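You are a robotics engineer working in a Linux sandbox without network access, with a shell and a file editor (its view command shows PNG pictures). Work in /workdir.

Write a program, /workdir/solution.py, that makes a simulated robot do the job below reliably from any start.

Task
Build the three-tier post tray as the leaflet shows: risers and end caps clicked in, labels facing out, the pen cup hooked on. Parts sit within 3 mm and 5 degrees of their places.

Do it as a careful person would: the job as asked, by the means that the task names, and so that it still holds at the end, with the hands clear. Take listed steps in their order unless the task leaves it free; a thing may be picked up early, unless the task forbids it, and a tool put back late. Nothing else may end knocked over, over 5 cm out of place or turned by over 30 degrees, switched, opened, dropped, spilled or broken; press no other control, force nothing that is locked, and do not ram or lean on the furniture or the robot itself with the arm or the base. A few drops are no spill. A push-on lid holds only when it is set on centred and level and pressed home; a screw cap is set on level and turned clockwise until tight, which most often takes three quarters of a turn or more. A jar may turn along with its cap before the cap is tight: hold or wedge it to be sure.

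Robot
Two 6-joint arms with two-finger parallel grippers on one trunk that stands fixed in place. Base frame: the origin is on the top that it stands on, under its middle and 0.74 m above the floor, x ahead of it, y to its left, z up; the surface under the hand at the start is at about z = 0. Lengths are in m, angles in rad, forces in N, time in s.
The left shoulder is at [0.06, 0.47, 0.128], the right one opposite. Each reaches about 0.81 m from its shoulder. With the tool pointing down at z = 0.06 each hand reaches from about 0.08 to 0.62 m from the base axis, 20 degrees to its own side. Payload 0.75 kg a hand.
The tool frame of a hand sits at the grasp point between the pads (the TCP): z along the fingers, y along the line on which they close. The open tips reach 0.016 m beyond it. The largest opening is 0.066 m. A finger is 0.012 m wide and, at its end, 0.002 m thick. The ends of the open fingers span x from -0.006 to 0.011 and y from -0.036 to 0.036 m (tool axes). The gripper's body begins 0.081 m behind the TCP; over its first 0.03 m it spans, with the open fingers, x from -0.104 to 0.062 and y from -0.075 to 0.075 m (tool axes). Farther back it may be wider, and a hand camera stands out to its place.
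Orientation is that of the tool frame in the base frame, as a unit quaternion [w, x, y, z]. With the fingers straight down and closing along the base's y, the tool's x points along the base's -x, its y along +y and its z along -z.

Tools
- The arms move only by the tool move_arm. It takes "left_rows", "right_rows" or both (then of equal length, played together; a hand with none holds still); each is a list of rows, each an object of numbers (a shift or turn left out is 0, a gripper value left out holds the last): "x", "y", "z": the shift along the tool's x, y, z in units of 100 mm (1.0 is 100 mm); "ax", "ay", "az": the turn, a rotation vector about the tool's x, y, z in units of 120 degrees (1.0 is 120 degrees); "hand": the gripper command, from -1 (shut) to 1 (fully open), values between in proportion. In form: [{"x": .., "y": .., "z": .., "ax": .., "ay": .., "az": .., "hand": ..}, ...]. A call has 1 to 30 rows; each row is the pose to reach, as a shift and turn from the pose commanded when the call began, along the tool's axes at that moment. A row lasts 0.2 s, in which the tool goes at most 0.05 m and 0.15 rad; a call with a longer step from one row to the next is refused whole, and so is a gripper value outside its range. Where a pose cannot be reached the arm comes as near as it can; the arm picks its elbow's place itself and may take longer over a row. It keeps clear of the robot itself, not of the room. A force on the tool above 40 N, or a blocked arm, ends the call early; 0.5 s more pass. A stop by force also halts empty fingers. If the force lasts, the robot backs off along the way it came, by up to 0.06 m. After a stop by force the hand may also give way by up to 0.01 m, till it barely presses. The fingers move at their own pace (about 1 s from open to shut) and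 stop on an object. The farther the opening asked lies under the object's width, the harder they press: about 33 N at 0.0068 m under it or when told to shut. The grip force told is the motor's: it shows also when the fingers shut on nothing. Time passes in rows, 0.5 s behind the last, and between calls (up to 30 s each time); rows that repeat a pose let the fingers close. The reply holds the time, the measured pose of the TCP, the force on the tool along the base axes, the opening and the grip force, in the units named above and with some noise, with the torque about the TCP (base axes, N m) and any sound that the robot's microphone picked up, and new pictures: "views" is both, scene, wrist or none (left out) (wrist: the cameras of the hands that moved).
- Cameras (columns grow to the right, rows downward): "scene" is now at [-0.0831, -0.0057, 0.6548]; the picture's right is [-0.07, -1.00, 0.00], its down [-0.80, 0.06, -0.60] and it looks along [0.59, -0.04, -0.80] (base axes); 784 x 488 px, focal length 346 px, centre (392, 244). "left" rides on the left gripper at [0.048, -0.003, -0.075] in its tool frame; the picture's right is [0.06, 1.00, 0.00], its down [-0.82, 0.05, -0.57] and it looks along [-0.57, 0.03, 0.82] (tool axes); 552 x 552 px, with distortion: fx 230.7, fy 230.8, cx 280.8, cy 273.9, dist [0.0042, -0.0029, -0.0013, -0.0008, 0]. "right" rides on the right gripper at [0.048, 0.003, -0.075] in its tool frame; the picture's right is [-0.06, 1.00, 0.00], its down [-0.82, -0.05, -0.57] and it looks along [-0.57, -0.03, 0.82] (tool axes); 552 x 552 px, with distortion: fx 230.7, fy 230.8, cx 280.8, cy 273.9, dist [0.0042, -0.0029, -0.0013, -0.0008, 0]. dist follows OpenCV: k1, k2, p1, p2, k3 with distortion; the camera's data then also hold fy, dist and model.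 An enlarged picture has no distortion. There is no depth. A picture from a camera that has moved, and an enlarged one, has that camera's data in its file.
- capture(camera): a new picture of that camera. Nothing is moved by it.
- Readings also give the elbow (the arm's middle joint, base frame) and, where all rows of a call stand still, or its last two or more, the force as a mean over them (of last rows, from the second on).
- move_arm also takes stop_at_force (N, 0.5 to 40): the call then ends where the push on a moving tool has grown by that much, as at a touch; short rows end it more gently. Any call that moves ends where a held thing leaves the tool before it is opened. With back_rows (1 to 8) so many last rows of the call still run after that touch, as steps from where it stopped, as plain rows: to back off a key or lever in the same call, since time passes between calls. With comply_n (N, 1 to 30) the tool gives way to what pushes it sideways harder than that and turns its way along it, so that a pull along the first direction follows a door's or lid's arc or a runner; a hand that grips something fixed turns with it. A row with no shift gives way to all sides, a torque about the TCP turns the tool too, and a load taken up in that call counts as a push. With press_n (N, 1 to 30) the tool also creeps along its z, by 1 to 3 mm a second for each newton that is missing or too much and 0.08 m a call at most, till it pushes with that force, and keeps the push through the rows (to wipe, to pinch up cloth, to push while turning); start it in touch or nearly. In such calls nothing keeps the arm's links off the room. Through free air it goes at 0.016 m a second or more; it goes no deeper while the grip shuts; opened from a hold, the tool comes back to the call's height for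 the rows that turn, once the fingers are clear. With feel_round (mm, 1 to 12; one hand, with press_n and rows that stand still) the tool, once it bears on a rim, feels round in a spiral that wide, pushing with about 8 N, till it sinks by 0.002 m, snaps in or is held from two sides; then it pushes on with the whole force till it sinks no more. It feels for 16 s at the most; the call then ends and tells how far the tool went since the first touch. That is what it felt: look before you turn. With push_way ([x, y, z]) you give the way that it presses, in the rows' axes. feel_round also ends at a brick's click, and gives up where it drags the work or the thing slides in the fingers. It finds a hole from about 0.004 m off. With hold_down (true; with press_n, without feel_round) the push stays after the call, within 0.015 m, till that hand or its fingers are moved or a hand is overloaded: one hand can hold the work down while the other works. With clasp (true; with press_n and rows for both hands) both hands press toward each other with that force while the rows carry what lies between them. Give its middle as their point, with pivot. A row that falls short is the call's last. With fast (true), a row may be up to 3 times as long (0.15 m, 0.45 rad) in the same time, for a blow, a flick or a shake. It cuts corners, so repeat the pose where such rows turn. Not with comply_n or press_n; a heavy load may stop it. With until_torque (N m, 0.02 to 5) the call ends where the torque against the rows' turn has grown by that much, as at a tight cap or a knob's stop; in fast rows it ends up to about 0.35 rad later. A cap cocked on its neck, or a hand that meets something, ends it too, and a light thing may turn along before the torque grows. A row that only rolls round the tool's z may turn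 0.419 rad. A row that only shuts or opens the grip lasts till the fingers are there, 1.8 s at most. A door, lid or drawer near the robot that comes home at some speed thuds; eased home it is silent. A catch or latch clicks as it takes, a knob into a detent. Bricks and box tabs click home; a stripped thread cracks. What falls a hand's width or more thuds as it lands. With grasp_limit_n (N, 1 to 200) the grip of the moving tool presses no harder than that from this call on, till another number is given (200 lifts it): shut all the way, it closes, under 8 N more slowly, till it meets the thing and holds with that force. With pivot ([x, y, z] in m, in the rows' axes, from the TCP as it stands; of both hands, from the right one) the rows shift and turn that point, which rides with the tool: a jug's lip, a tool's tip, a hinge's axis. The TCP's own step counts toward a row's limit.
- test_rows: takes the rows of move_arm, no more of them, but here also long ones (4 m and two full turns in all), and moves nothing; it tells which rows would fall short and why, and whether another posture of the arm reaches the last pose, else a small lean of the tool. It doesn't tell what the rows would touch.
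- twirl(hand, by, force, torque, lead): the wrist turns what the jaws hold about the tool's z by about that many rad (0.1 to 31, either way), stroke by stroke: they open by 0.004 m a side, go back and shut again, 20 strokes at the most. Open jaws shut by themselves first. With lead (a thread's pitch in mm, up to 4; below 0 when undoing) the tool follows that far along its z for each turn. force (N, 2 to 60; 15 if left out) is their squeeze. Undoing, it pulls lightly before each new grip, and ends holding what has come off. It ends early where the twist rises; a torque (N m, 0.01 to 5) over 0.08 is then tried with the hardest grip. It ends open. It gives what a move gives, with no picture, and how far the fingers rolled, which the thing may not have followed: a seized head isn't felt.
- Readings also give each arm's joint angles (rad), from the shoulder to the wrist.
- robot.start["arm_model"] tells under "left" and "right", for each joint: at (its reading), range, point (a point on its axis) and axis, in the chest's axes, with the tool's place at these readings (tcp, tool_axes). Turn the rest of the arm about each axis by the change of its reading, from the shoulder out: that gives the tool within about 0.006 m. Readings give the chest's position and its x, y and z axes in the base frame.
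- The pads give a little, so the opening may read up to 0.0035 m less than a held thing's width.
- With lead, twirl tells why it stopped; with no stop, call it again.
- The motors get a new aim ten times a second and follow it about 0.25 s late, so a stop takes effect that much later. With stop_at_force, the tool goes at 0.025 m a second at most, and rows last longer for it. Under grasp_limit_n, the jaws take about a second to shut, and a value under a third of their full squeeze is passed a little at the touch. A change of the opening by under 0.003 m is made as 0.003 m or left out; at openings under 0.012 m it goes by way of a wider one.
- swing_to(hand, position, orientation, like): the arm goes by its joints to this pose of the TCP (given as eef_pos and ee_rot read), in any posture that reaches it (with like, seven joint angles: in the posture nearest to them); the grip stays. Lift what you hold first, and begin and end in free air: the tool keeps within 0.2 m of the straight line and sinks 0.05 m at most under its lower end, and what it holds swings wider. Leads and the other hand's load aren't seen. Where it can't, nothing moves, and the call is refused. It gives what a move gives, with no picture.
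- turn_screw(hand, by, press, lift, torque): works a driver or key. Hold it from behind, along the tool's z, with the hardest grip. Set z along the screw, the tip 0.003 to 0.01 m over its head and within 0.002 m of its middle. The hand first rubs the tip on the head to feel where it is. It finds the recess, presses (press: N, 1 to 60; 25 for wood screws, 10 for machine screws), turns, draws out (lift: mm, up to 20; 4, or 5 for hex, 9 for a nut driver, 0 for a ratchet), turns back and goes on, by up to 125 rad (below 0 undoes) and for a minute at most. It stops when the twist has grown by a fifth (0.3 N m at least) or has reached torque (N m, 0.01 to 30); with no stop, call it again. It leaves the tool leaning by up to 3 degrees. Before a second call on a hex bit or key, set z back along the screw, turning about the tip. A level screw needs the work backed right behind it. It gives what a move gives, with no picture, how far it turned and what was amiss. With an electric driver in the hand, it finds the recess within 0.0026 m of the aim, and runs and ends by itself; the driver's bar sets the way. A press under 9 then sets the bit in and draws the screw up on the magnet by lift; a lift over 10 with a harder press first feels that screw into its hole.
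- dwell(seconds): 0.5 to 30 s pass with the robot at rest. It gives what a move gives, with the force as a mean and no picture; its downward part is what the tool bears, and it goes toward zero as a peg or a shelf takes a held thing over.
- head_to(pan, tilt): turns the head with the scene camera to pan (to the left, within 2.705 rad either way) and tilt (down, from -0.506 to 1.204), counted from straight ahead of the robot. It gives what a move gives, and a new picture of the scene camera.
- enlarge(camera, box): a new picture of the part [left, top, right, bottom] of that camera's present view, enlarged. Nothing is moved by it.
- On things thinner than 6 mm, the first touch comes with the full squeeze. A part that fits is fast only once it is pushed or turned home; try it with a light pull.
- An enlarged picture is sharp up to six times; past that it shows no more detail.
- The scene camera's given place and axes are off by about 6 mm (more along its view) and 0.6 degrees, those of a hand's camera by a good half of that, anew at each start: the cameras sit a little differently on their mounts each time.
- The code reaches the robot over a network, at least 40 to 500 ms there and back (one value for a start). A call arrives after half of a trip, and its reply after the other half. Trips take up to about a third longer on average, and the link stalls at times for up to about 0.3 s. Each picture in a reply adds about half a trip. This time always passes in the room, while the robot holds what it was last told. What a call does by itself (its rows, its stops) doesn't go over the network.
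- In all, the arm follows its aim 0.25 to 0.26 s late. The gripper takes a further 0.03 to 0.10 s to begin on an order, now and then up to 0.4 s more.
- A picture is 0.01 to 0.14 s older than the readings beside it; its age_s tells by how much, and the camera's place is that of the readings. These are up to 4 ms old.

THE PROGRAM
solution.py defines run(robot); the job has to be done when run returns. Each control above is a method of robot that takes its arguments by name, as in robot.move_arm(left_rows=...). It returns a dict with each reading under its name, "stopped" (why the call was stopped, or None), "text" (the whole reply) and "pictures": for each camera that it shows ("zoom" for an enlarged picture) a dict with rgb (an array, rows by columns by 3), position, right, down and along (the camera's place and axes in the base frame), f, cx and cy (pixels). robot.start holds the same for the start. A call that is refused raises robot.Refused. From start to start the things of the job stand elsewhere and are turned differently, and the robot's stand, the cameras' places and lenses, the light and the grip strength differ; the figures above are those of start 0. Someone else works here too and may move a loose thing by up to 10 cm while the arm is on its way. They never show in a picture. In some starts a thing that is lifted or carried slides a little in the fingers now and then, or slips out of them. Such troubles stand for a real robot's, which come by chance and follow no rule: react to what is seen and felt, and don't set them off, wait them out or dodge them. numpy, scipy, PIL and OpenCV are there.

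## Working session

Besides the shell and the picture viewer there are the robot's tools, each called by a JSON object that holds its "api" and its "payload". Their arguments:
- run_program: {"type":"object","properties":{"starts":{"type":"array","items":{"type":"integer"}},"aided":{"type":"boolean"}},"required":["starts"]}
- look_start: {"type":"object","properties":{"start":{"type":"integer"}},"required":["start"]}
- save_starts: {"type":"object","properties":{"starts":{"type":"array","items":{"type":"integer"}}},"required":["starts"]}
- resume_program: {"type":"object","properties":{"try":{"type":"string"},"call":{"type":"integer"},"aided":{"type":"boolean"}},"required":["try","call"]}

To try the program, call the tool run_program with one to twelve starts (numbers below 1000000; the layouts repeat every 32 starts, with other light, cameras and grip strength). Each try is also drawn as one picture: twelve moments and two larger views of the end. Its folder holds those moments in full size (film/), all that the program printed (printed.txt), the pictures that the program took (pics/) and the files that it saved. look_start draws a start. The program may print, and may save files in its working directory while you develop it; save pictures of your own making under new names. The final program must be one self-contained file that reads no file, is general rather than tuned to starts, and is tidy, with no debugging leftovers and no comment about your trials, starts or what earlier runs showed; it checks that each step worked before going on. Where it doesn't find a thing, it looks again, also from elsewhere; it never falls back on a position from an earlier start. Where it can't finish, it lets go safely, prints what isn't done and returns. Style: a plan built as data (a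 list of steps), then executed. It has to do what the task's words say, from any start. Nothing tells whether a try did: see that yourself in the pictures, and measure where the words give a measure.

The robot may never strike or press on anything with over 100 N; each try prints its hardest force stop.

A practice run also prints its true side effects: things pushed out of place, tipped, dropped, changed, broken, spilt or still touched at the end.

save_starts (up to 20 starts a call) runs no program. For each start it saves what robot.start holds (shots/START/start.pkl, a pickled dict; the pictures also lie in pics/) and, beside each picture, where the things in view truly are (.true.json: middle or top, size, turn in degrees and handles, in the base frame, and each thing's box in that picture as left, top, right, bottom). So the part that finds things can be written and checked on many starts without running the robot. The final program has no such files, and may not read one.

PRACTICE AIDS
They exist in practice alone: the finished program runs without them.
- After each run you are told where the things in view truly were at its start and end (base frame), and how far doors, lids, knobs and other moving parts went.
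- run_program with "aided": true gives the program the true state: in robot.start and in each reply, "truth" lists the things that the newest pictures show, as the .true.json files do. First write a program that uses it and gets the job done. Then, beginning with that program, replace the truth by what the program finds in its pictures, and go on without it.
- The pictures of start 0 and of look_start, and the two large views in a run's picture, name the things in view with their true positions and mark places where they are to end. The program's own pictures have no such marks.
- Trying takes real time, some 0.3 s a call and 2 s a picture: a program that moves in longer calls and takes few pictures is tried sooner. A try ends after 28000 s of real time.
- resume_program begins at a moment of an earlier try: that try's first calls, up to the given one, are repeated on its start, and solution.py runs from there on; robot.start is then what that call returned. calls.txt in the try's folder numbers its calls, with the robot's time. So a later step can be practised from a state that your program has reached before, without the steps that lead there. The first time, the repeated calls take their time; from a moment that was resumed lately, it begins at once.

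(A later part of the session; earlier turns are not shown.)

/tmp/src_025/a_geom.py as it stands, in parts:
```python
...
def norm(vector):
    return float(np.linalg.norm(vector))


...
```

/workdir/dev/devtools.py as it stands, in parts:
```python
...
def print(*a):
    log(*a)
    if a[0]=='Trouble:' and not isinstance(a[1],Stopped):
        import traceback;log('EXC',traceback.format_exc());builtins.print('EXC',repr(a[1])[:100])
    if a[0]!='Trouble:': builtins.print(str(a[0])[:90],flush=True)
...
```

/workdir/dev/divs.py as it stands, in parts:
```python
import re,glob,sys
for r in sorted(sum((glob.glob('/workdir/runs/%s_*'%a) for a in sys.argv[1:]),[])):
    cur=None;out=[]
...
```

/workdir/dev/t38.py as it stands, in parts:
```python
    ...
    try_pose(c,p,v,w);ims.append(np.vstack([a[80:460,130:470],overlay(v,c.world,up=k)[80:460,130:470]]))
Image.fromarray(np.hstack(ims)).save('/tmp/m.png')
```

{"api": "run_program", "payload": {"starts": [140,144,146,155,142,131,133,135,137,150,158,152]}}

```text
start 140: the program ran to its end; ended at 1593 s after 961 calls; force stops 0; side effects: none; picture: runs/025_start140/film.png
truly, at the start (base frame, m): black bottom tray middle [0.287, 0.048, 0.018], turned -91.0 degrees; blue middle tray middle [0.37, 0.362, 0.016], turned -93.0 degrees; orange top tray middle [0.457, -0.297, 0.016], turned 167.0 degrees; green label middle [0.11, -0.089, 0.014], turned -31.0 degrees; yellow label middle [0.087, -0.35, 0.014], turned -157.0 degrees; red label middle [0.462, -0.057, 0.014], turned -61.0 degrees; white divider middle [0.208, -0.25, 0.027], turned 0.0 degrees; white divider middle [0.239, -0.25, 0.027], turned 0.0 degrees; grey pen cup middle [0.423, 0.131, 0.035], turned -151.0 degrees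; silver riser middle [0.233, 0.473, 0.044], turned -90.0 degrees; silver riser middle [0.233, 0.428, 0.044], turned -90.0 degrees; silver riser middle [0.233, 0.383, 0.044], turned -90.0 degrees; silver riser middle [0.233, 0.338, 0.044], turned -90.0 degrees; silver riser middle [0.233, 0.293, 0.044], turned -90.0 degrees; silver riser middle [0.233, 0.248, 0.044], turned -90.0 degrees; silver riser middle [0.185, 0.473, 0.044], turned -90.0 degrees
truly, at the end (base frame, m): black bottom tray middle [0.268, 0.038, 0.018], turned -25.0 degrees; blue middle tray middle [0.268, 0.039, 0.106], turned -25.0 degrees; orange top tray middle [0.268, 0.039, 0.193], turned -25.0 degrees; green label middle [0.235, -0.033, 0.025], turned -24.0 degrees; yellow label middle [0.236, -0.033, 0.112], turned -25.0 degrees; red label middle [0.235, -0.032, 0.199], turned -25.0 degrees; white divider middle [0.302, 0.024, 0.203], turned -25.0 degrees; white divider middle [0.235, 0.055, 0.203], turned -25.0 degrees; grey pen cup middle [0.387, -0.017, 0.176], turned -25.0 degrees; silver riser middle [0.352, -0.069, 0.15], turned 123.0 degrees; silver riser middle [0.131, 0.033, 0.063], turned 60.0 degrees; silver riser middle [0.184, 0.146, 0.063], turned -131.0 degrees; silver riser middle [0.353, -0.07, 0.063], turned 174.0 degrees; silver riser middle [0.131, 0.034, 0.15], turned -162.0 degrees; silver riser middle [0.184, 0.146, 0.15], turned -151.0 degrees; black end cap middle [0.184, 0.147, 0.211], turned 110.0 degrees
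The post tray is built.

start 144: the program ran to its end; ended at 1062 s after 894 calls; force stops 0; side effects: none; picture: runs/025_start144/film.png
truly, at the start (base frame, m): black bottom tray middle [0.358, -0.053, 0.018], turned -84.0 degrees; blue middle tray middle [0.407, 0.302, 0.016], turned -92.0 degrees; orange top tray middle [0.414, -0.35, 0.016], turned -91.0 degrees; green label middle [0.292, -0.47, 0.019], turned 116.0 degrees; yellow label middle [0.197, -0.435, 0.014], turned -94.0 degrees; red label middle [0.177, -0.223, 0.014], turned 140.0 degrees; white divider middle [0.258, -0.35, 0.027], turned 0.0 degrees; white divider middle [0.289, -0.35, 0.027], turned 0.0 degrees; grey pen cup middle [0.498, -0.111, 0.035], turned 95.0 degrees; silver riser middle [0.283, 0.373, 0.044], turned -90.0 degrees; silver riser middle [0.283, 0.328, 0.044], turned -90.0 degrees; silver riser middle [0.283, 0.283, 0.044], turned -90.0 degrees; silver riser middle [0.283, 0.238, 0.044], turned -90.0 degrees; silver riser middle [0.283, 0.193, 0.044], turned -90.0 degrees; silver riser middle [0.283, 0.148, 0.044], turned -90.0 degrees; silver riser middle [0.235, 0.373, 0.044], turned -90.0 degrees
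truly, at the end (base frame, m): black bottom tray middle [0.256, 0.011, 0.018], turned -15.0 degrees; blue middle tray middle [0.256, 0.012, 0.106], turned -15.0 degrees; orange top tray middle [0.256, 0.013, 0.193], turned -15.0 degrees; green label middle [0.235, -0.065, 0.025], turned -15.0 degrees; yellow label middle [0.236, -0.064, 0.112], turned -16.0 degrees; red label middle [0.236, -0.063, 0.199], turned -15.0 degrees; white divider middle [0.292, 0.003, 0.203], turned -15.0 degrees; white divider middle [0.221, 0.022, 0.203], turned -15.0 degrees; grey pen cup middle [0.383, -0.021, 0.176], turned -15.0 degrees; silver riser middle [0.122, -0.016, 0.15], turned 102.0 degrees; silver riser middle [0.122, -0.017, 0.063], turned 72.0 degrees; silver riser middle [0.154, 0.103, 0.063], turned -133.0 degrees; silver riser middle [0.357, -0.081, 0.063], turned 180.0 degrees; silver riser middle [0.155, 0.104, 0.15], turned 134.0 degrees; silver riser middle [0.357, -0.08, 0.15], turned 150.0 degrees; black end cap middle [0.39, 0.04, 0.211], turned 180.0 degrees
The post tray is built.

start 146: the program ran to its end; ended at 1046 s after 831 calls; force stops 0; side effects: none; picture: runs/025_start146/film.png
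truly, at the start (base frame, m): black bottom tray middle [0.217, -0.022, 0.018], turned -176.0 degrees; blue middle tray middle [0.416, 0.297, 0.016], turned -89.0 degrees; orange top tray middle [0.545, -0.321, 0.016], turned 90.0 degrees; green label middle [0.154, -0.285, 0.014], turned 158.0 degrees; yellow label middle [0.524, -0.141, 0.014], turned -176.0 degrees; red label middle [0.206, -0.179, 0.018], turned -142.0 degrees; white divider middle [0.258, -0.3, 0.027], turned 0.0 degrees; white divider middle [0.289, -0.3, 0.027], turned 0.0 degrees; grey pen cup middle [0.452, 0.052, 0.035], turned -123.0 degrees; silver riser middle [0.283, 0.423, 0.044], turned -90.0 degrees; silver riser middle [0.283, 0.378, 0.044], turned -90.0 degrees; silver riser middle [0.283, 0.333, 0.044], turned -90.0 degrees; silver riser middle [0.283, 0.288, 0.044], turned -90.0 degrees; silver riser middle [0.283, 0.243, 0.044], turned -90.0 degrees; silver riser middle [0.283, 0.198, 0.044], turned -90.0 degrees; silver riser middle [0.235, 0.423, 0.044], turned -90.0 degrees
truly, at the end (base frame, m): black bottom tray middle [0.256, 0.008, 0.018], turned -30.0 degrees; blue middle tray middle [0.256, 0.009, 0.106], turned -30.0 degrees; orange top tray middle [0.256, 0.01, 0.193], turned -30.0 degrees; green label middle [0.216, -0.059, 0.025], turned -30.0 degrees; yellow label middle [0.217, -0.059, 0.112], turned -30.0 degrees; red label middle [0.217, -0.058, 0.199], turned -30.0 degrees; white divider middle [0.287, -0.01, 0.203], turned -30.0 degrees; white divider middle [0.224, 0.029, 0.203], turned -30.0 degrees; grey pen cup middle [0.369, -0.056, 0.176], turned -30.0 degrees; silver riser middle [0.329, -0.106, 0.15], turned -46.0 degrees; silver riser middle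 [0.119, 0.017, 0.063], turned 58.0 degrees; silver riser middle [0.182, 0.124, 0.063], turned -119.0 degrees; silver riser middle [0.392, 0.0, 0.063], turned -164.0 degrees; silver riser middle [0.329, -0.107, 0.063], turned 164.0 degrees; silver riser middle [0.119, 0.018, 0.15], turned 104.0 degrees; silver riser middle [0.182, 0.124, 0.15], turned 150.0 degrees
Trouble: no room for the hand where the end cap 4 goes
The post tray is built.

start 155: the program ran to its end; ended at 1068 s after 904 calls; force stops 0; side effects: none; picture: runs/025_start155/film.png
truly, at the start (base frame, m): black bottom tray middle [0.284, 0.042, 0.018], turned -80.0 degrees; blue middle tray middle [0.414, 0.402, 0.016], turned -91.0 degrees; orange top tray middle [0.536, -0.224, 0.016], turned 10.0 degrees; green label middle [0.31, -0.156, 0.014], turned -92.0 degrees; yellow label middle [0.227, -0.392, 0.014], turned 9.0 degrees; red label middle [0.174, -0.326, 0.014], turned -13.0 degrees; white divider middle [0.258, -0.25, 0.027], turned 0.0 degrees; white divider middle [0.289, -0.25, 0.027], turned 0.0 degrees; grey pen cup middle [0.456, -0.007, 0.035], turned 80.0 degrees; silver riser middle [0.283, 0.473, 0.044], turned -90.0 degrees; silver riser middle [0.283, 0.428, 0.044], turned -90.0 degrees; silver riser middle [0.283, 0.383, 0.044], turned -90.0 degrees; silver riser middle [0.283, 0.338, 0.044], turned -90.0 degrees; silver riser middle [0.283, 0.293, 0.044], turned -90.0 degrees; silver riser middle [0.283, 0.248, 0.044], turned -90.0 degrees; silver riser middle [0.235, 0.473, 0.044], turned -90.0 degrees
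truly, at the end (base frame, m): black bottom tray middle [0.264, 0.045, 0.018], turned -24.0 degrees; blue middle tray middle [0.264, 0.045, 0.106], turned -24.0 degrees; orange top tray middle [0.264, 0.046, 0.193], turned -24.0 degrees; green label middle [0.234, -0.028, 0.025], turned -24.0 degrees; yellow label middle [0.232, -0.027, 0.112], turned -24.0 degrees; red label middle [0.231, -0.026, 0.199], turned -24.0 degrees; white divider middle [0.297, 0.03, 0.203], turned -24.0 degrees; white divider middle [0.23, 0.06, 0.203], turned -24.0 degrees; grey pen cup middle [0.383, -0.009, 0.176], turned -24.0 degrees; silver riser middle [0.178, 0.151, 0.15], turned 109.0 degrees; silver riser middle [0.127, 0.038, 0.063], turned 40.0 degrees; silver riser middle [0.178, 0.151, 0.063], turned -130.0 degrees; silver riser middle [0.35, -0.061, 0.063], turned 174.0 degrees; silver riser middle [0.127, 0.038, 0.15], turned 92.0 degrees; silver riser middle [0.35, -0.061, 0.15], turned 123.0 degrees; black end cap middle [0.4, 0.052, 0.211], turned 155.0 degrees
Trouble: the fingers missed the end cap 4
Trouble: the fingers missed the end cap 4
Trouble: the fingers missed the end cap 4
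The post tray is built.

start 142: the program ran to its end; ended at 1419 s after 894 calls; force stops 0; side effects: none; picture: runs/025_start142/film.png
truly, at the start (base frame, m): black bottom tray middle [0.285, -0.042, 0.018], turned -90.0 degrees; blue middle tray middle [0.416, 0.256, 0.016], turned -89.0 degrees; orange top tray middle [0.488, -0.382, 0.016], turned 73.0 degrees; green label middle [0.165, -0.186, 0.014], turned -101.0 degrees; yellow label middle [0.176, -0.366, 0.004], turned 36.0 degrees; red label middle [0.18, -0.306, 0.014], turned 100.0 degrees; white divider middle [0.258, -0.35, 0.027], turned 0.0 degrees; white divider middle [0.289, -0.35, 0.027], turned 0.0 degrees; grey pen cup middle [0.495, -0.159, 0.035], turned 158.0 degrees; silver riser middle [0.283, 0.373, 0.044], turned -90.0 degrees; silver riser middle [0.283, 0.328, 0.044], turned -90.0 degrees; silver riser middle [0.283, 0.283, 0.044], turned -90.0 degrees; silver riser middle [0.283, 0.238, 0.044], turned -90.0 degrees; silver riser middle [0.283, 0.193, 0.044], turned -90.0 degrees; silver riser middle [0.283, 0.148, 0.044], turned -90.0 degrees; silver riser middle [0.235, 0.373, 0.044], turned -90.0 degrees
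truly, at the end (base frame, m): black bottom tray middle [0.266, 0.007, 0.018], turned -15.0 degrees; blue middle tray middle [0.265, 0.008, 0.106], turned -15.0 degrees; orange top tray middle [0.265, 0.009, 0.193], turned -15.0 degrees; green label middle [0.244, -0.068, 0.025], turned -15.0 degrees; yellow label middle [0.244, -0.068, 0.112], turned -15.0 degrees; red label middle [0.245, -0.067, 0.199], turned -15.0 degrees; white divider middle [0.301, -0.001, 0.203], turned -15.0 degrees; white divider middle [0.229, 0.017, 0.203], turned -15.0 degrees; grey pen cup middle [0.392, -0.025, 0.176], turned -15.0 degrees; silver riser middle [0.367, -0.084, 0.15], turned -30.0 degrees; silver riser middle [0.4, 0.035, 0.063], turned -61.0 degrees; silver riser middle [0.164, 0.099, 0.063], turned -106.0 degrees; silver riser middle [0.132, -0.021, 0.063], turned -90.0 degrees; silver riser middle [0.367, -0.084, 0.063], turned -179.0 degrees; silver riser middle [0.164, 0.099, 0.15], turned -93.0 degrees; silver riser middle [0.132, -0.021, 0.15], turned -61.0 degrees
Trouble: the left arm stopped: stopped in row 8 (left hand): the held thing left the tool; the commanded pose is now the measured one
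Trouble: the orange tray is not where it was
The post tray is built.

start 131: the program ran to its end; ended at 1536 s after 1218 calls; force stops 0; side effects: none; picture: runs/025_start131/film.png
truly, at the start (base frame, m): black bottom tray middle [0.29, -0.05, 0.018], turned -91.0 degrees; blue middle tray middle [0.422, 0.267, 0.016], turned -88.0 degrees; orange top tray middle [0.511, -0.348, 0.016], turned 24.0 degrees; green label middle [0.17, -0.374, 0.014], turned 140.0 degrees; yellow label middle [0.154, -0.131, 0.014], turned 52.0 degrees; red label middle [0.182, -0.51, 0.014], turned 40.0 degrees; white divider middle [0.258, -0.35, 0.027], turned 0.0 degrees; white divider middle [0.289, -0.35, 0.027], turned 0.0 degrees; grey pen cup middle [0.471, -0.087, 0.035], turned -82.0 degrees; silver riser middle [0.283, 0.373, 0.044], turned -90.0 degrees; silver riser middle [0.283, 0.328, 0.044], turned -90.0 degrees; silver riser middle [0.283, 0.283, 0.044], turned -90.0 degrees; silver riser middle [0.283, 0.238, 0.044], turned -90.0 degrees; silver riser middle [0.283, 0.193, 0.044], turned -90.0 degrees; silver riser middle [0.283, 0.148, 0.044], turned -90.0 degrees; silver riser middle [0.235, 0.373, 0.044], turned -90.0 degrees
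truly, at the end (base frame, m): black bottom tray middle [0.265, 0.007, 0.018], turned -14.0 degrees; blue middle tray middle [0.264, 0.007, 0.106], turned -14.0 degrees; orange top tray middle [0.264, 0.008, 0.193], turned -14.0 degrees; green label middle [0.246, -0.068, 0.025], turned -14.0 degrees; yellow label middle [0.245, -0.069, 0.112], turned -14.0 degrees; red label middle [0.246, -0.069, 0.199], turned -14.0 degrees; white divider middle [0.223, -0.118, 0.025], turned 76.0 degrees; white divider middle [0.228, 0.016, 0.203], turned -14.0 degrees; grey pen cup middle [0.391, -0.024, 0.176], turned -14.0 degrees; silver riser middle [0.367, -0.082, 0.15], turned -31.0 degrees; silver riser middle [0.397, 0.038, 0.15], turned -31.0 degrees; silver riser middle [0.398, 0.038, 0.063], turned -59.0 degrees; silver riser middle [0.161, 0.097, 0.063], turned -104.0 degrees; silver riser middle [0.131, -0.023, 0.063], turned -89.0 degrees; silver riser middle [0.368, -0.083, 0.063], turned -179.0 degrees; silver riser middle [0.161, 0.097, 0.15], turned -75.0 degrees
Trouble: the hand does not get to the green label
Trouble: the right arm stopped: stopped in row 24 (right hand): the held thing left the tool; the commanded pose is now the measured one
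Trouble: the fingers missed the divider 1
Trouble: the divider 1 is not where it was
Trouble: the divider 1 is not where it was
Trouble: the divider 1 is not where it was
Trouble: the fingers missed the divider 1
Trouble: the divider 1 is not where it was
Trouble: the fingers missed the divider 1
Trouble: the divider 1 is not where it was
Trouble: the divider 1 is not where it was
Trouble: the divider 1 is not where it was
Trouble: the divider 1 is not where it was
Trouble: the divider 1 is not where it was
Trouble: the fingers missed the divider 1
Trouble: no green label is in sight
Trouble: no green label is in sight
Trouble: no green label is in sight
Trouble: no green label is in sight
Trouble: the divider 1 is not where it was
Trouble: the divider 1 is not where it was
Trouble: the divider 1 is not where it was
Trouble: the divider 1 is not where it was
Trouble: the fingers missed the divider 1
Trouble: the divider 1 is not where it was
Trouble: the fingers missed the divider 1
Trouble: the divider 1 is not where it was
Trouble: the divider 1 is not where it was
Trouble: the divider 1 is not where it was
Trouble: the fingers missed the divider 1
Trouble: the divider 1 is not where it was
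Trouble: the fingers missed the divider 1
Trouble: the divider 1 is not where it was
Not done: green label on the black tray; divider on the orange tray

start 133: the program ran to its end; ended at 1008 s after 842 calls; force stops 0; side effects: none; picture: runs/025_start133/film.png
truly, at the start (base frame, m): black bottom tray middle [0.32, -0.073, 0.018], turned -93.0 degrees; blue middle tray middle [0.411, 0.269, 0.016], turned -89.0 degrees; orange top tray middle [0.481, -0.427, 0.016], turned -62.0 degrees; green label middle [0.162, -0.356, 0.014], turned -16.0 degrees; yellow label middle [0.185, -0.113, 0.014], turned -70.0 degrees; red label middle [0.159, -0.198, 0.014], turned -98.0 degrees; white divider middle [0.258, -0.35, 0.027], turned 0.0 degrees; white divider middle [0.289, -0.35, 0.027], turned 0.0 degrees; grey pen cup middle [0.509, -0.128, 0.035], turned -153.0 degrees; silver riser middle [0.283, 0.373, 0.044], turned -90.0 degrees; silver riser middle [0.283, 0.328, 0.044], turned -90.0 degrees; silver riser middle [0.283, 0.283, 0.044], turned -90.0 degrees; silver riser middle [0.283, 0.238, 0.044], turned -90.0 degrees; silver riser middle [0.283, 0.193, 0.044], turned -90.0 degrees; silver riser middle [0.283, 0.148, 0.044], turned -90.0 degrees; silver riser middle [0.235, 0.373, 0.044], turned -90.0 degrees
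truly, at the end (base frame, m): black bottom tray middle [0.266, 0.002, 0.018], turned -14.0 degrees; blue middle tray middle [0.267, 0.002, 0.106], turned -14.0 degrees; orange top tray middle [0.266, 0.003, 0.193], turned -14.0 degrees; green label middle [0.248, -0.075, 0.025], turned -14.0 degrees; yellow label middle [0.247, -0.073, 0.112], turned -14.0 degrees; red label middle [0.245, -0.073, 0.199], turned -14.0 degrees; white divider middle [0.301, -0.007, 0.203], turned -14.0 degrees; white divider middle [0.23, 0.011, 0.203], turned -14.0 degrees; grey pen cup middle [0.393, -0.029, 0.176], turned -14.0 degrees; silver riser middle [0.163, 0.091, 0.063], turned -104.0 degrees; silver riser middle [0.133, -0.029, 0.063], turned -72.0 degrees; silver riser middle [0.37, -0.088, 0.063], turned 175.0 degrees; silver riser middle [0.163, 0.092, 0.15], turned -91.0 degrees; silver riser middle [0.133, -0.028, 0.15], turned -59.0 degrees; black end cap middle [0.163, 0.093, 0.211], turned -44.0 degrees; black end cap middle [0.369, -0.087, 0.211], turned 15.0 degrees
The post tray is built.

start 135: the program ran to its end; ended at 1076 s after 842 calls; force stops 0; side effects: none; picture: runs/025_start135/film.png
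truly, at the start (base frame, m): black bottom tray middle [0.289, 0.061, 0.018], turned -94.0 degrees; blue middle tray middle [0.4, 0.394, 0.016], turned -87.0 degrees; orange top tray middle [0.526, -0.255, 0.016], turned 20.0 degrees; green label middle [0.236, -0.393, 0.014], turned -14.0 degrees; yellow label middle [0.129, -0.265, 0.014], turned 15.0 degrees; red label middle [0.435, -0.109, 0.014], turned -174.0 degrees; white divider middle [0.258, -0.25, 0.027], turned 0.0 degrees; white divider middle [0.289, -0.25, 0.027], turned 0.0 degrees; grey pen cup middle [0.552, -0.067, 0.035], turned 146.0 degrees; silver riser middle [0.283, 0.473, 0.044], turned -90.0 degrees; silver riser middle [0.283, 0.428, 0.044], turned -90.0 degrees; silver riser middle [0.283, 0.383, 0.044], turned -90.0 degrees; silver riser middle [0.283, 0.338, 0.044], turned -90.0 degrees; silver riser middle [0.283, 0.293, 0.044], turned -90.0 degrees; silver riser middle [0.283, 0.248, 0.044], turned -90.0 degrees; silver riser middle [0.235, 0.473, 0.044], turned -90.0 degrees
truly, at the end (base frame, m): black bottom tray middle [0.263, 0.04, 0.018], turned -25.0 degrees; blue middle tray middle [0.263, 0.041, 0.106], turned -25.0 degrees; orange top tray middle [0.263, 0.042, 0.193], turned -25.0 degrees; green label middle [0.23, -0.031, 0.025], turned -25.0 degrees; yellow label middle [0.23, -0.03, 0.112], turned -25.0 degrees; red label middle [0.229, -0.029, 0.199], turned -25.0 degrees; white divider middle [0.296, 0.027, 0.203], turned 155.0 degrees; white divider middle [0.229, 0.057, 0.203], turned 155.0 degrees; grey pen cup middle [0.382, -0.013, 0.176], turned -25.0 degrees; silver riser middle [0.178, 0.149, 0.15], turned 55.0 degrees; silver riser middle [0.348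, -0.066, 0.15], turned 97.0 degrees; silver riser middle [0.126, 0.035, 0.063], turned 32.0 degrees; silver riser middle [0.179, 0.148, 0.063], turned -130.0 degrees; silver riser middle [0.348, -0.067, 0.063], turned -175.0 degrees; silver riser middle [0.126, 0.036, 0.15], turned 60.0 degrees; black end cap middle [0.126, 0.037, 0.211], turned 124.0 degrees
Trouble: the blue tray is not where it was
The post tray is built.

start 137: the program ran to its end; ended at 1029 s after 850 calls; force stops 0; side effects: none; picture: runs/025_start137/film.png
truly, at the start (base frame, m): black bottom tray middle [0.32, 0.061, 0.018], turned -89.0 degrees; blue middle tray middle [0.41, 0.398, 0.016], turned -81.0 degrees; orange top tray middle [0.519, -0.292, 0.016], turned 131.0 degrees; green label middle [0.156, -0.368, 0.014], turned -167.0 degrees; yellow label middle [0.161, -0.229, 0.014], turned -97.0 degrees; red label middle [0.187, 0.05, 0.014], turned 32.0 degrees; white divider middle [0.258, -0.25, 0.027], turned 0.0 degrees; white divider middle [0.289, -0.25, 0.027], turned 0.0 degrees; grey pen cup middle [0.46, 0.093, 0.035], turned 26.0 degrees; silver riser middle [0.283, 0.473, 0.044], turned -90.0 degrees; silver riser middle [0.283, 0.428, 0.044], turned -90.0 degrees; silver riser middle [0.283, 0.383, 0.044], turned -90.0 degrees; silver riser middle [0.283, 0.338, 0.044], turned -90.0 degrees; silver riser middle [0.283, 0.293, 0.044], turned -90.0 degrees; silver riser middle [0.283, 0.248, 0.044], turned -90.0 degrees; silver riser middle [0.235, 0.473, 0.044], turned -90.0 degrees
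truly, at the end (base frame, m): black bottom tray middle [0.263, 0.046, 0.018], turned -25.0 degrees; blue middle tray middle [0.262, 0.047, 0.106], turned -25.0 degrees; orange top tray middle [0.262, 0.048, 0.193], turned -25.0 degrees; green label middle [0.229, -0.024, 0.025], turned -25.0 degrees; yellow label middle [0.23, -0.024, 0.112], turned -25.0 degrees; red label middle [0.23, -0.024, 0.199], turned -25.0 degrees; white divider middle [0.295, 0.031, 0.203], turned 155.0 degrees; white divider middle [0.229, 0.063, 0.203], turned 155.0 degrees; grey pen cup middle [0.381, -0.007, 0.176], turned -25.0 degrees; silver riser middle [0.346, -0.061, 0.15], turned -56.0 degrees; silver riser middle [0.126, 0.042, 0.063], turned -116.0 degrees; silver riser middle [0.178, 0.154, 0.063], turned -132.0 degrees; silver riser middle [0.178, 0.155, 0.15], turned -100.0 degrees; silver riser middle [0.126, 0.043, 0.15], turned -101.0 degrees; black end cap middle [0.125, 0.043, 0.211], turned -70.0 degrees; black end cap middle [0.346, -0.06, 0.211], turned -25.0 degrees
Trouble: the hand does not get to the green label
The post tray is built.

start 150: the program ran to its end; ended at 1263 s after 913 calls; force stops 0; side effects: none; picture: runs/025_start150/film.png
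truly, at the start (base frame, m): black bottom tray middle [0.342, -0.003, 0.018], turned 180.0 degrees; blue middle tray middle [0.422, 0.289, 0.016], turned -89.0 degrees; orange top tray middle [0.522, -0.363, 0.016], turned -43.0 degrees; green label middle [0.264, -0.221, 0.019], turned -35.0 degrees; yellow label middle [0.178, -0.39, 0.014], turned 118.0 degrees; red label middle [0.314, -0.16, 0.014], turned -149.0 degrees; white divider middle [0.258, -0.35, 0.027], turned 0.0 degrees; white divider middle [0.289, -0.35, 0.027], turned 0.0 degrees; grey pen cup middle [0.424, -0.164, 0.035], turned 27.0 degrees; silver riser middle [0.283, 0.373, 0.044], turned -90.0 degrees; silver riser middle [0.283, 0.328, 0.044], turned -90.0 degrees; silver riser middle [0.283, 0.283, 0.044], turned -90.0 degrees; silver riser middle [0.283, 0.238, 0.044], turned -90.0 degrees; silver riser middle [0.283, 0.193, 0.044], turned -90.0 degrees; silver riser middle [0.283, 0.148, 0.044], turned -90.0 degrees; silver riser middle [0.235, 0.373, 0.044], turned -90.0 degrees
truly, at the end (base frame, m): black bottom tray middle [0.263, 0.008, 0.018], turned -14.0 degrees; blue middle tray middle [0.263, 0.007, 0.106], turned -14.0 degrees; orange top tray middle [0.262, 0.008, 0.193], turned -14.0 degrees; green label middle [0.243, -0.068, 0.025], turned -14.0 degrees; yellow label middle [0.244, -0.069, 0.112], turned -14.0 degrees; red label middle [0.245, -0.069, 0.199], turned -14.0 degrees; white divider middle [0.298, -0.002, 0.203], turned -14.0 degrees; white divider middle [0.226, 0.016, 0.203], turned -14.0 degrees; grey pen cup middle [0.389, -0.024, 0.176], turned -14.0 degrees; silver riser middle [0.129, -0.023, 0.15], turned 93.0 degrees; silver riser middle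 [0.129, -0.022, 0.063], turned 91.0 degrees; silver riser middle [0.16, 0.098, 0.063], turned 76.0 degrees; silver riser middle [0.366, -0.082, 0.063], turned -178.0 degrees; silver riser middle [0.16, 0.097, 0.15], turned 135.0 degrees; silver riser middle [0.366, -0.082, 0.15], turned 151.0 degrees; black end cap middle [0.396, 0.039, 0.211], turned -179.0 degrees
Trouble: the hand does not get to the yellow label
The post tray is built.

start 158: the program ran to its end; ended at 1078 s after 896 calls; force stops 0; side effects: none; picture: runs/025_start158/film.png
truly, at the start (base frame, m): black bottom tray middle [0.331, -0.074, 0.018], turned -93.0 degrees; blue middle tray middle [0.404, 0.249, 0.016], turned -89.0 degrees; orange top tray middle [0.537, -0.43, 0.016], turned 45.0 degrees; green label middle [0.138, -0.337, 0.014], turned 106.0 degrees; yellow label middle [0.197, -0.073, 0.014], turned 60.0 degrees; red label middle [0.184, -0.256, 0.014], turned 111.0 degrees; white divider middle [0.258, -0.35, 0.027], turned 0.0 degrees; white divider middle [0.289, -0.35, 0.027], turned 0.0 degrees; grey pen cup middle [0.483, -0.053, 0.035], turned -7.0 degrees; silver riser middle [0.283, 0.373, 0.044], turned -90.0 degrees; silver riser middle [0.283, 0.328, 0.044], turned -90.0 degrees; silver riser middle [0.283, 0.283, 0.044], turned -90.0 degrees; silver riser middle [0.283, 0.238, 0.044], turned -90.0 degrees; silver riser middle [0.283, 0.193, 0.044], turned -90.0 degrees; silver riser middle [0.283, 0.148, 0.044], turned -90.0 degrees; silver riser middle [0.235, 0.373, 0.044], turned -90.0 degrees
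truly, at the end (base frame, m): black bottom tray middle [0.253, 0.013, 0.018], turned -15.0 degrees; blue middle tray middle [0.253, 0.014, 0.106], turned -15.0 degrees; orange top tray middle [0.254, 0.014, 0.193], turned -15.0 degrees; green label middle [0.233, -0.062, 0.025], turned -15.0 degrees; yellow label middle [0.234, -0.061, 0.112], turned -15.0 degrees; red label middle [0.233, -0.062, 0.199], turned -15.0 degrees; white divider middle [0.289, 0.005, 0.203], turned -15.0 degrees; white divider middle [0.218, 0.023, 0.203], turned -15.0 degrees; grey pen cup middle [0.38, -0.019, 0.176], turned -15.0 degrees; silver riser middle [0.12, -0.014, 0.15], turned 103.0 degrees; silver riser middle [0.119, -0.015, 0.063], turned 105.0 degrees; silver riser middle [0.152, 0.105, 0.063], turned -133.0 degrees; silver riser middle [0.355, -0.079, 0.063], turned -179.0 degrees; silver riser middle [0.152, 0.106, 0.15], turned 162.0 degrees; black end cap middle [0.387, 0.043, 0.211], turned 180.0 degrees; black end cap middle [0.356, -0.077, 0.211], turned -164.0 degrees
The post tray is built.

start 152: the program ran to its end; ended at 1541 s after 896 calls; force stops 0; side effects: none; picture: runs/025_start152/film.png
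truly, at the start (base frame, m): black bottom tray middle [0.302, -0.034, 0.018], turned -93.0 degrees; blue middle tray middle [0.416, 0.263, 0.016], turned -93.0 degrees; orange top tray middle [0.476, -0.424, 0.016], turned 140.0 degrees; green label middle [0.253, -0.226, 0.019], turned -98.0 degrees; yellow label middle [0.172, -0.081, 0.014], turned 94.0 degrees; red label middle [0.291, -0.189, 0.004], turned -129.0 degrees; white divider middle [0.258, -0.35, 0.027], turned 0.0 degrees; white divider middle [0.289, -0.35, 0.027], turned 0.0 degrees; grey pen cup middle [0.46, -0.108, 0.035], turned 159.0 degrees; silver riser middle [0.283, 0.373, 0.044], turned -90.0 degrees; silver riser middle [0.283, 0.328, 0.044], turned -90.0 degrees; silver riser middle [0.283, 0.283, 0.044], turned -90.0 degrees; silver riser middle [0.283, 0.238, 0.044], turned -90.0 degrees; silver riser middle [0.283, 0.193, 0.044], turned -90.0 degrees; silver riser middle [0.283, 0.148, 0.044], turned -90.0 degrees; silver riser middle [0.235, 0.373, 0.044], turned -90.0 degrees
truly, at the end (base frame, m): black bottom tray middle [0.259, 0.01, 0.018], turned -14.0 degrees; blue middle tray middle [0.259, 0.01, 0.106], turned -14.0 degrees; orange top tray middle [0.258, 0.011, 0.193], turned -14.0 degrees; green label middle [0.242, -0.067, 0.025], turned -14.0 degrees; yellow label middle [0.241, -0.066, 0.112], turned -14.0 degrees; red label middle [0.239, -0.065, 0.199], turned -14.0 degrees; white divider middle [0.294, 0.002, 0.203], turned -14.0 degrees; white divider middle [0.223, 0.019, 0.203], turned -14.0 degrees; grey pen cup middle [0.386, -0.02, 0.176], turned -14.0 degrees; silver riser middle [0.362, -0.08, 0.15], turned -31.0 degrees; silver riser middle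 [0.126, -0.02, 0.063], turned 92.0 degrees; silver riser middle [0.157, 0.1, 0.063], turned 75.0 degrees; silver riser middle [0.362, -0.081, 0.063], turned -178.0 degrees; silver riser middle [0.126, -0.021, 0.15], turned 119.0 degrees; silver riser middle [0.156, 0.1, 0.15], turned 151.0 degrees; black end cap middle [0.392, 0.041, 0.211], turned -179.0 degrees
Trouble: the right arm stopped: stopped in row 6 (right hand): the held thing left the tool; the commanded pose is now the measured one
The post tray is built.
```

View /workdir/runs/025_start131/film.png

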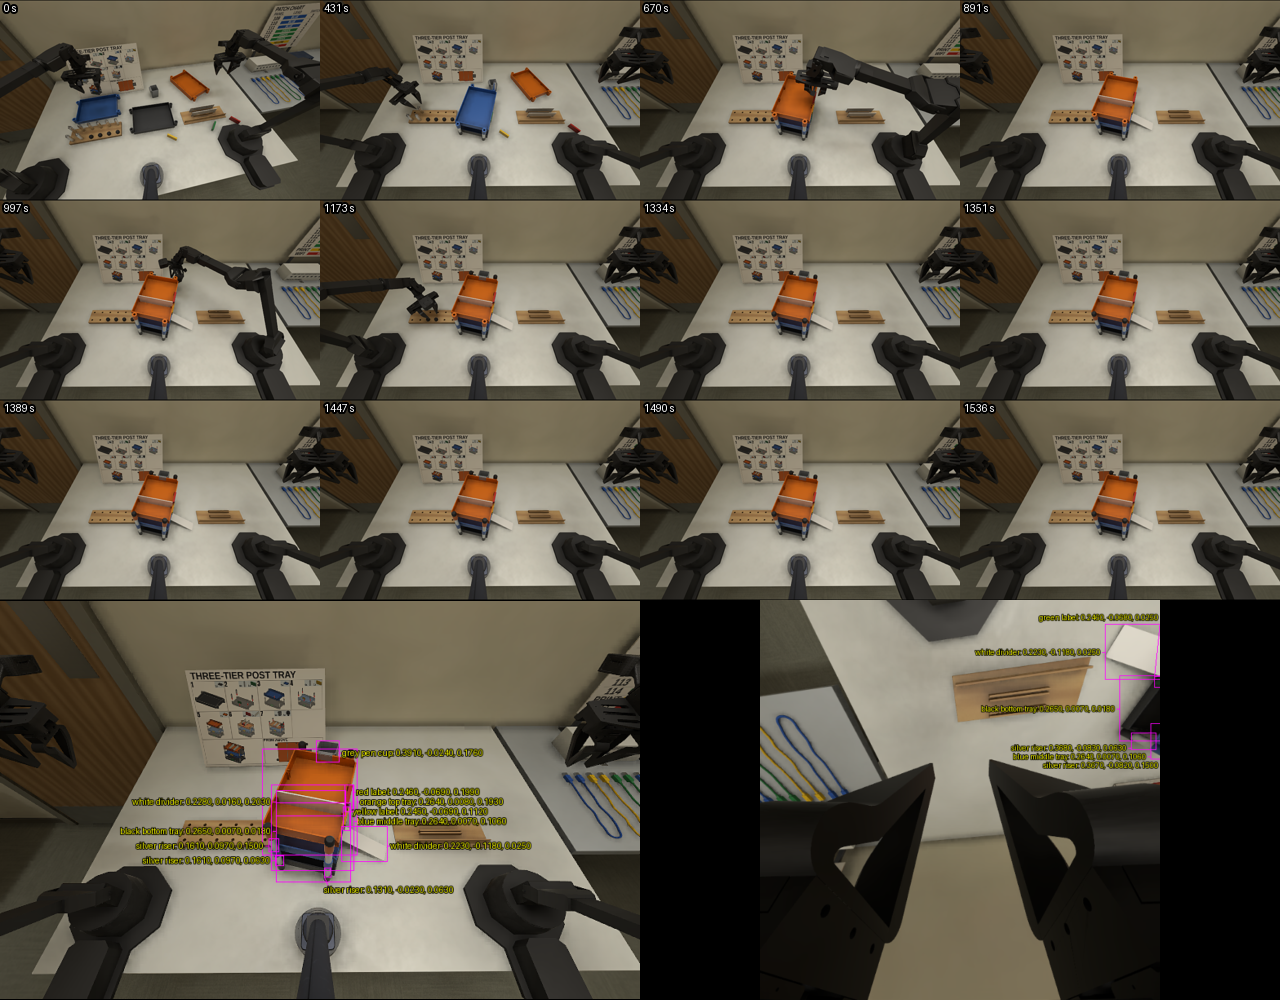

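```bash
cd /workdir; ls runs/025_start131 runs/025_start131/film | head -40; ls runs/025_start131/pics | wc -l; ls runs/025_start131/pics | tail -4; grep -n "left the tool" runs/025_start131/calls.txt | cut -c1-200; sed -n 1,3p runs/025_start131/calls.txt | cut -c1-200; cat dev/sum.py | head -30
```

```text
runs/025_start131:
calls.txt
film
film.png
pics
printed.txt
solution.py

runs/025_start131/film:
00_0s.png
01_431s.png
02_670s.png
03_891s.png
04_997s.png
05_1173s.png
06_1334s.png
07_1351s.png
08_1389s.png
09_1447s.png
10_1490s.png
11_1536s.png
1102
997_left.json
997_left.png
998_zoom.json
998_zoom.png
1 1.3 s head_to
2 2.1 s swing_to
3 4.9 s move_arm
"""sum.py runs..: attempts per part and troubles"""
import sys,re,glob,itertools
for r in [x for a in sys.argv[1:] for x in sorted(glob.glob('/workdir/runs/%s*'%a))]:
    out=[];n=0
    for l in open(r+'/log.txt'):
        g=re.match(r'#(\d+)\s+(.*)',l)
        if not g: continue
        t=g.group(2);w=t.split()
        if t.startswith('== fit'): out.append([w[2][:3]+'T'*(w[3]=='tray'),0,g.group(1)])
        elif t.startswith('== lay'): out.append(['LAY-'+w[2][:3],None,g.group(1)])
        elif t.startswith('lined'):
            k=[o for o in out if o[1] is not None][-1];k[1]+=1
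        elif t.startswith('press') and not out[-1][0]=='P': out.append(['P',None,0])
        elif t.startswith('Trouble'): out.append(['<#%s %s>'%(g.group(1),t[9:70].replace('the ','')),None,0])
        elif t.startswith(('dropped','EXC')): out.append(['<%s>'%t[:30],None,0])
    s=[o[0]+('' if o[1] in(None,1) else '(%d#%s)'%(o[1],o[2])) for o in out]
    s=[k+('*%d'%len(g) if len(g)>1 else '') for k,g in((k,list(g)) for k,g in itertools.groupby(s))]
    print(r.split('/')[-1]+':',' '.join(k for k in s if not re.fullmatch(r'(\w+|LAY-bla)(\*\d+)?',k) or k[0]=='P'))
```

```bash
cd /workdir; cat > dev/ends.py <<'E'
import sys,glob,cv2,numpy as np
T=[]
for r in sorted(glob.glob('runs/%s_*'%sys.argv[1])):
    im=cv2.imread(sorted(glob.glob(r+'/film/*.png'))[-1]);h,w=im.shape[:2]
    c=im[int(h*.3):int(h*.76),int(w*.37):int(w*.62)]
    c=cv2.resize(c,(330,380),interpolation=cv2.INTER_CUBIC);c=(255*(c/255.)**.7).astype('u1')
    cv2.putText(c,r.split('start')[1],(4,18),0,.6,(0,255,255),2);T.append(c)
while len(T)%4: T.append(T[0]*0)
cv2.imwrite('/tmp/m.png',np.vstack([np.hstack(T[i:i+4]) for i in range(0,len(T),4)]));print(w,h)
E
python3 dev/ends.py 025
```

```text
640 400
```

View /tmp/m.png

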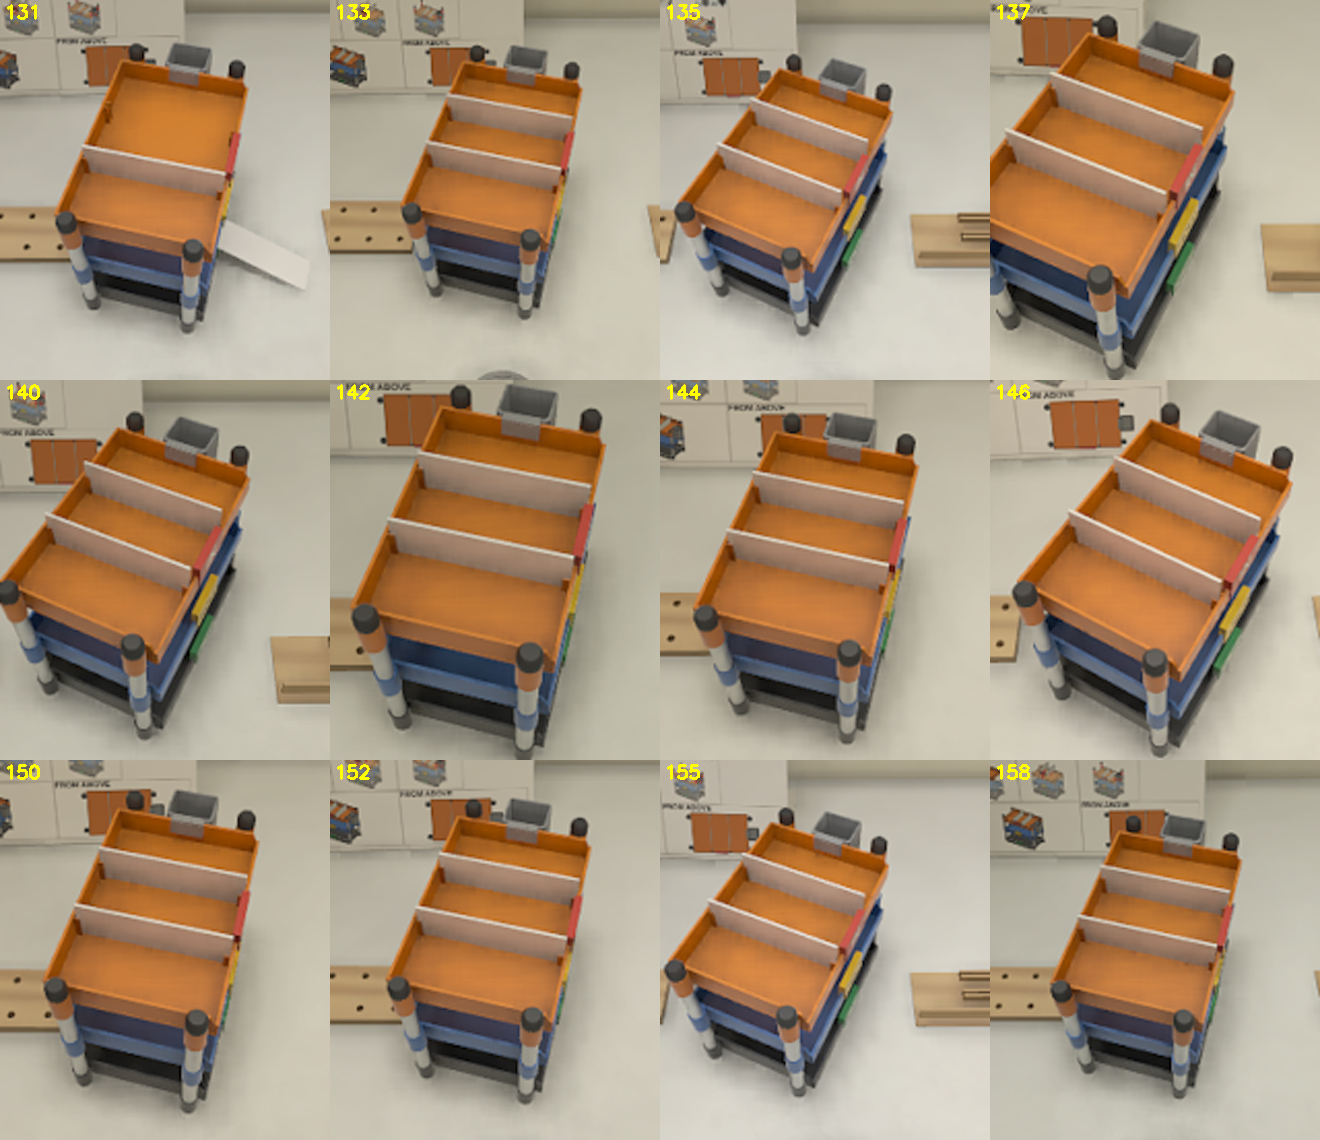

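```bash
cd /workdir; cat > /tmp/meas.py <<'E'
import numpy as np
# start: black, blue, orange (x,y mm), turn, green, yellow, red, div+, div-, cup
D={140:[268,38,268,39,268,39,-25,235,-33,236,-33,235,-32,302,24,235,55,387,-17],
144:[256,11,256,12,256,13,-15,235,-65,236,-64,236,-63,292,3,221,22,383,-21],
146:[256,8,256,9,256,10,-30,216,-59,217,-59,217,-58,287,-10,224,29,369,-56],
155:[264,45,264,45,264,46,-24,234,-28,232,-27,231,-26,297,30,230,60,383,-9],
142:[266,7,265,8,265,9,-15,244,-68,244,-68,245,-67,301,-1,229,17,392,-25],
133:[266,2,267,2,266,3,-14,248,-75,247,-73,245,-73,301,-7,230,11,393,-29],
135:[263,40,263,41,263,42,-25,230,-31,230,-30,229,-29,296,27,229,57,382,-13],
137:[263,46,262,47,262,48,-25,229,-24,230,-24,230,-24,295,31,229,63,381,-7],
150:[263,8,263,7,262,8,-14,243,-68,244,-69,245,-69,298,-2,226,16,389,-24],
158:[253,13,253,14,254,14,-15,233,-62,234,-61,233,-62,289,5,218,23,380,-19],
152:[259,10,259,10,258,11,-14,242,-67,241,-66,239,-65,294,2,223,19,386,-20]}
for s,d in D.items():
    T=np.reshape(d[:6],(3,2));a=np.radians(d[6]);R=np.array([[np.cos(a),-np.sin(a)],[np.sin(a),np.cos(a)]]);P=np.reshape(d[7:],(6,2))
    want=[(0,-78.5)]*3+[(37,0),(-37,0),(131.3,0)]
    print(s,[round(float(np.linalg.norm((p-T[min(k,2)])@R-w)),1) for k,(p,w) in enumerate(zip(P,want))])
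E
python3 /tmp/meas.py; ls runs/025_start155/pics | grep png | sort -n | awk -F_ '$1>690' | tr '\n' ' ' | sed 's/.png//g' | cut -c1-1500
```

```text
140 [0.2, 1.5, 0.2, 0.8, 0.6, 0.5]
144 [0.7, 0.4, 0.4, 0.5, 0.9, 0.2]
146 [1.2, 0.3, 0.3, 1.8, 0.5, 0.8]
155 [2.3, 0.3, 1.1, 1.2, 1.1, 1.9]
142 [1.9, 0.7, 0.4, 0.5, 1.6, 0.2]
133 [1.3, 1.5, 2.0, 1.4, 1.0, 0.5]
135 [0.2, 0.2, 0.8, 0.8, 0.8, 0.5]
137 [1.4, 1.2, 1.5, 1.5, 0.8, 0.5]
150 [1.0, 0.2, 2.2, 1.1, 1.0, 0.5]
158 [0.9, 1.6, 0.7, 0.9, 0.6, 1.3]
152 [2.2, 1.0, 0.2, 0.1, 1.3, 1.0]
692_right 694_scene 695_zoom 697_right 698_scene 701_right 703_right 706_right 707_zoom 709_right 710_zoom 713_right 714_zoom 715_zoom 716_zoom 722_right 723_zoom 726_right 728_scene 729_zoom 731_left 732_scene 734_left 736_left 739_left 740_zoom 742_left 743_zoom 745_left 746_zoom 747_zoom 748_zoom 760_left 761_zoom 766_left 768_scene 769_zoom 771_left 772_scene 774_left 776_left 779_left 780_zoom 782_left 783_zoom 786_left 787_zoom 788_zoom 789_zoom 795_left 796_zoom 801_left 803_scene 804_zoom 806_left 807_scene 809_left 811_left 814_left 815_zoom 817_left 818_zoom 820_left 821_zoom 822_zoom 823_zoom 828_left 829_zoom 834_left 836_scene 837_zoom 839_left 840_scene 842_left 845_left 851_scene 852_zoom 854_left 855_scene 857_left 861_left 867_scene 868_zoom 870_left 871_scene 873_left 875_left 878_left 879_zoom 881_left 882_zoom 887_left 889_scene 890_zoom 892_left 893_scene 895_left 897_left 900_left 901_zoom 904_left 905_zoom 907_left 908_zoom 909_zoom 910_zoom 915_left 916_zoom 921_left 923_scene 925_left 933_scene 934_zoom 935_zoom 936_zoom 937_zoom 938_zoom 939_zoom 940_zoom 
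```

```bash
cd /workdir; cat > dev/mont.py <<'E'
"""mont.py RUN cols tile crop names.."""
import sys,glob,cv2,numpy as np
r=glob.glob('runs/%s'%sys.argv[1])[0];cols,tile=int(sys.argv[2]),int(sys.argv[3]);b=[float(x) for x in sys.argv[4].split(',')];T=[]
for n in sys.argv[5:]:
    im=cv2.imread(glob.glob('%s/pics/%03d_*.png'%(r,int(n)))[0]);h,w=im.shape[:2]
    c=im[int(h*b[1]):int(h*b[3]),int(w*b[0]):int(w*b[2])];k=tile/max(c.shape[:2]);c=cv2.resize(c,None,fx=k,fy=k,interpolation=cv2.INTER_CUBIC)[:tile,:tile]
    t=np.zeros((tile,tile,3),'u1');t[:c.shape[0],:c.shape[1]]=(255*(c/255.)**.6).astype('u1');cv2.putText(t,n,(4,18),0,.6,(0,255,255),2);T.append(t)
while len(T)%cols: T.append(T[0]*0)
cv2.imwrite('/tmp/m.png',np.vstack([np.hstack(T[i:i+cols]) for i in range(0,len(T),cols)]))
E
python3 dev/mont.py 025_start155 4 300 .25,.2,.75,.7 839 842 845 852 854 857 861 868 870 873 875 878
```

```text
(no output)
```

View /tmp/m.png

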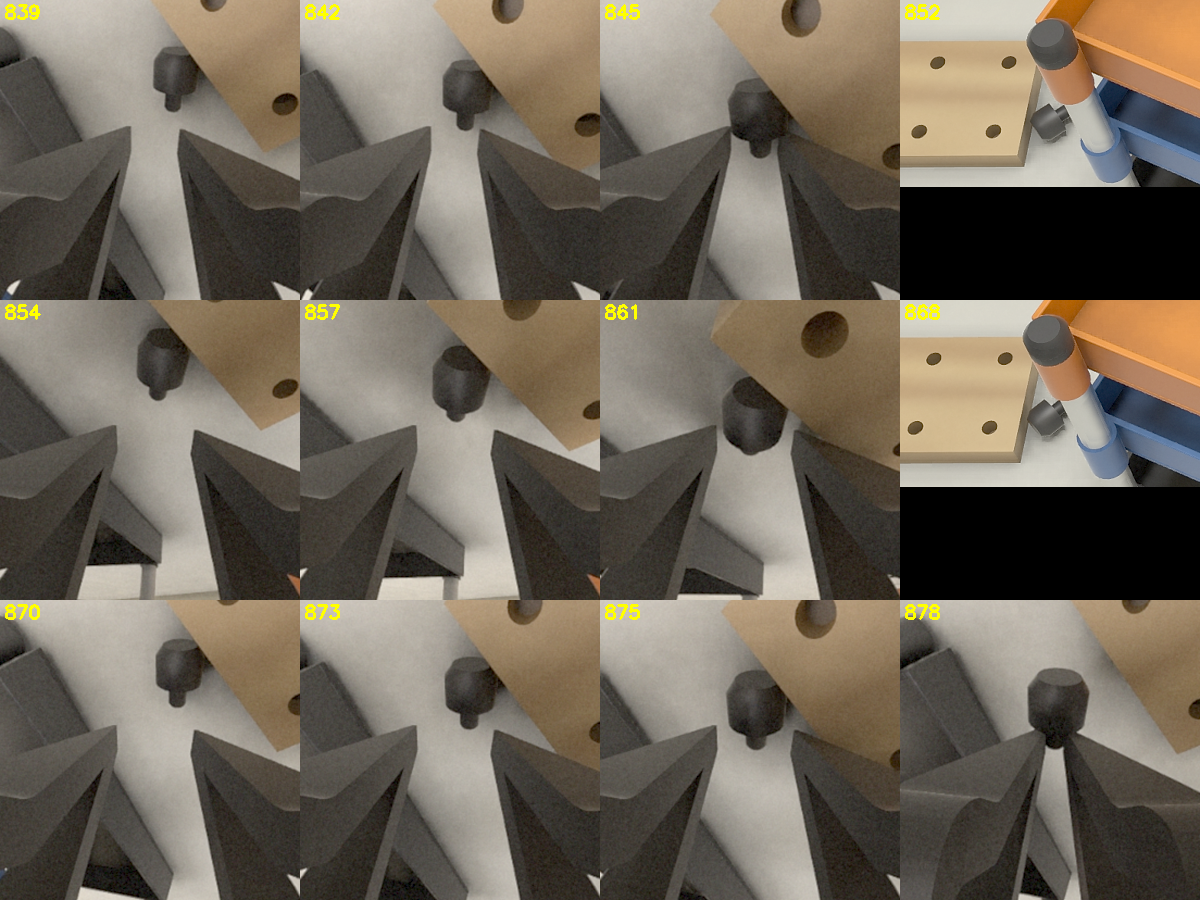

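```bash
cd /workdir; cmp solution.py /tmp/solution_025.py && echo same; ls -la /tmp/m.png
```

```text
same
-rw-r--r-- 1 agent agent 1519729 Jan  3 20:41 /tmp/m.png
```

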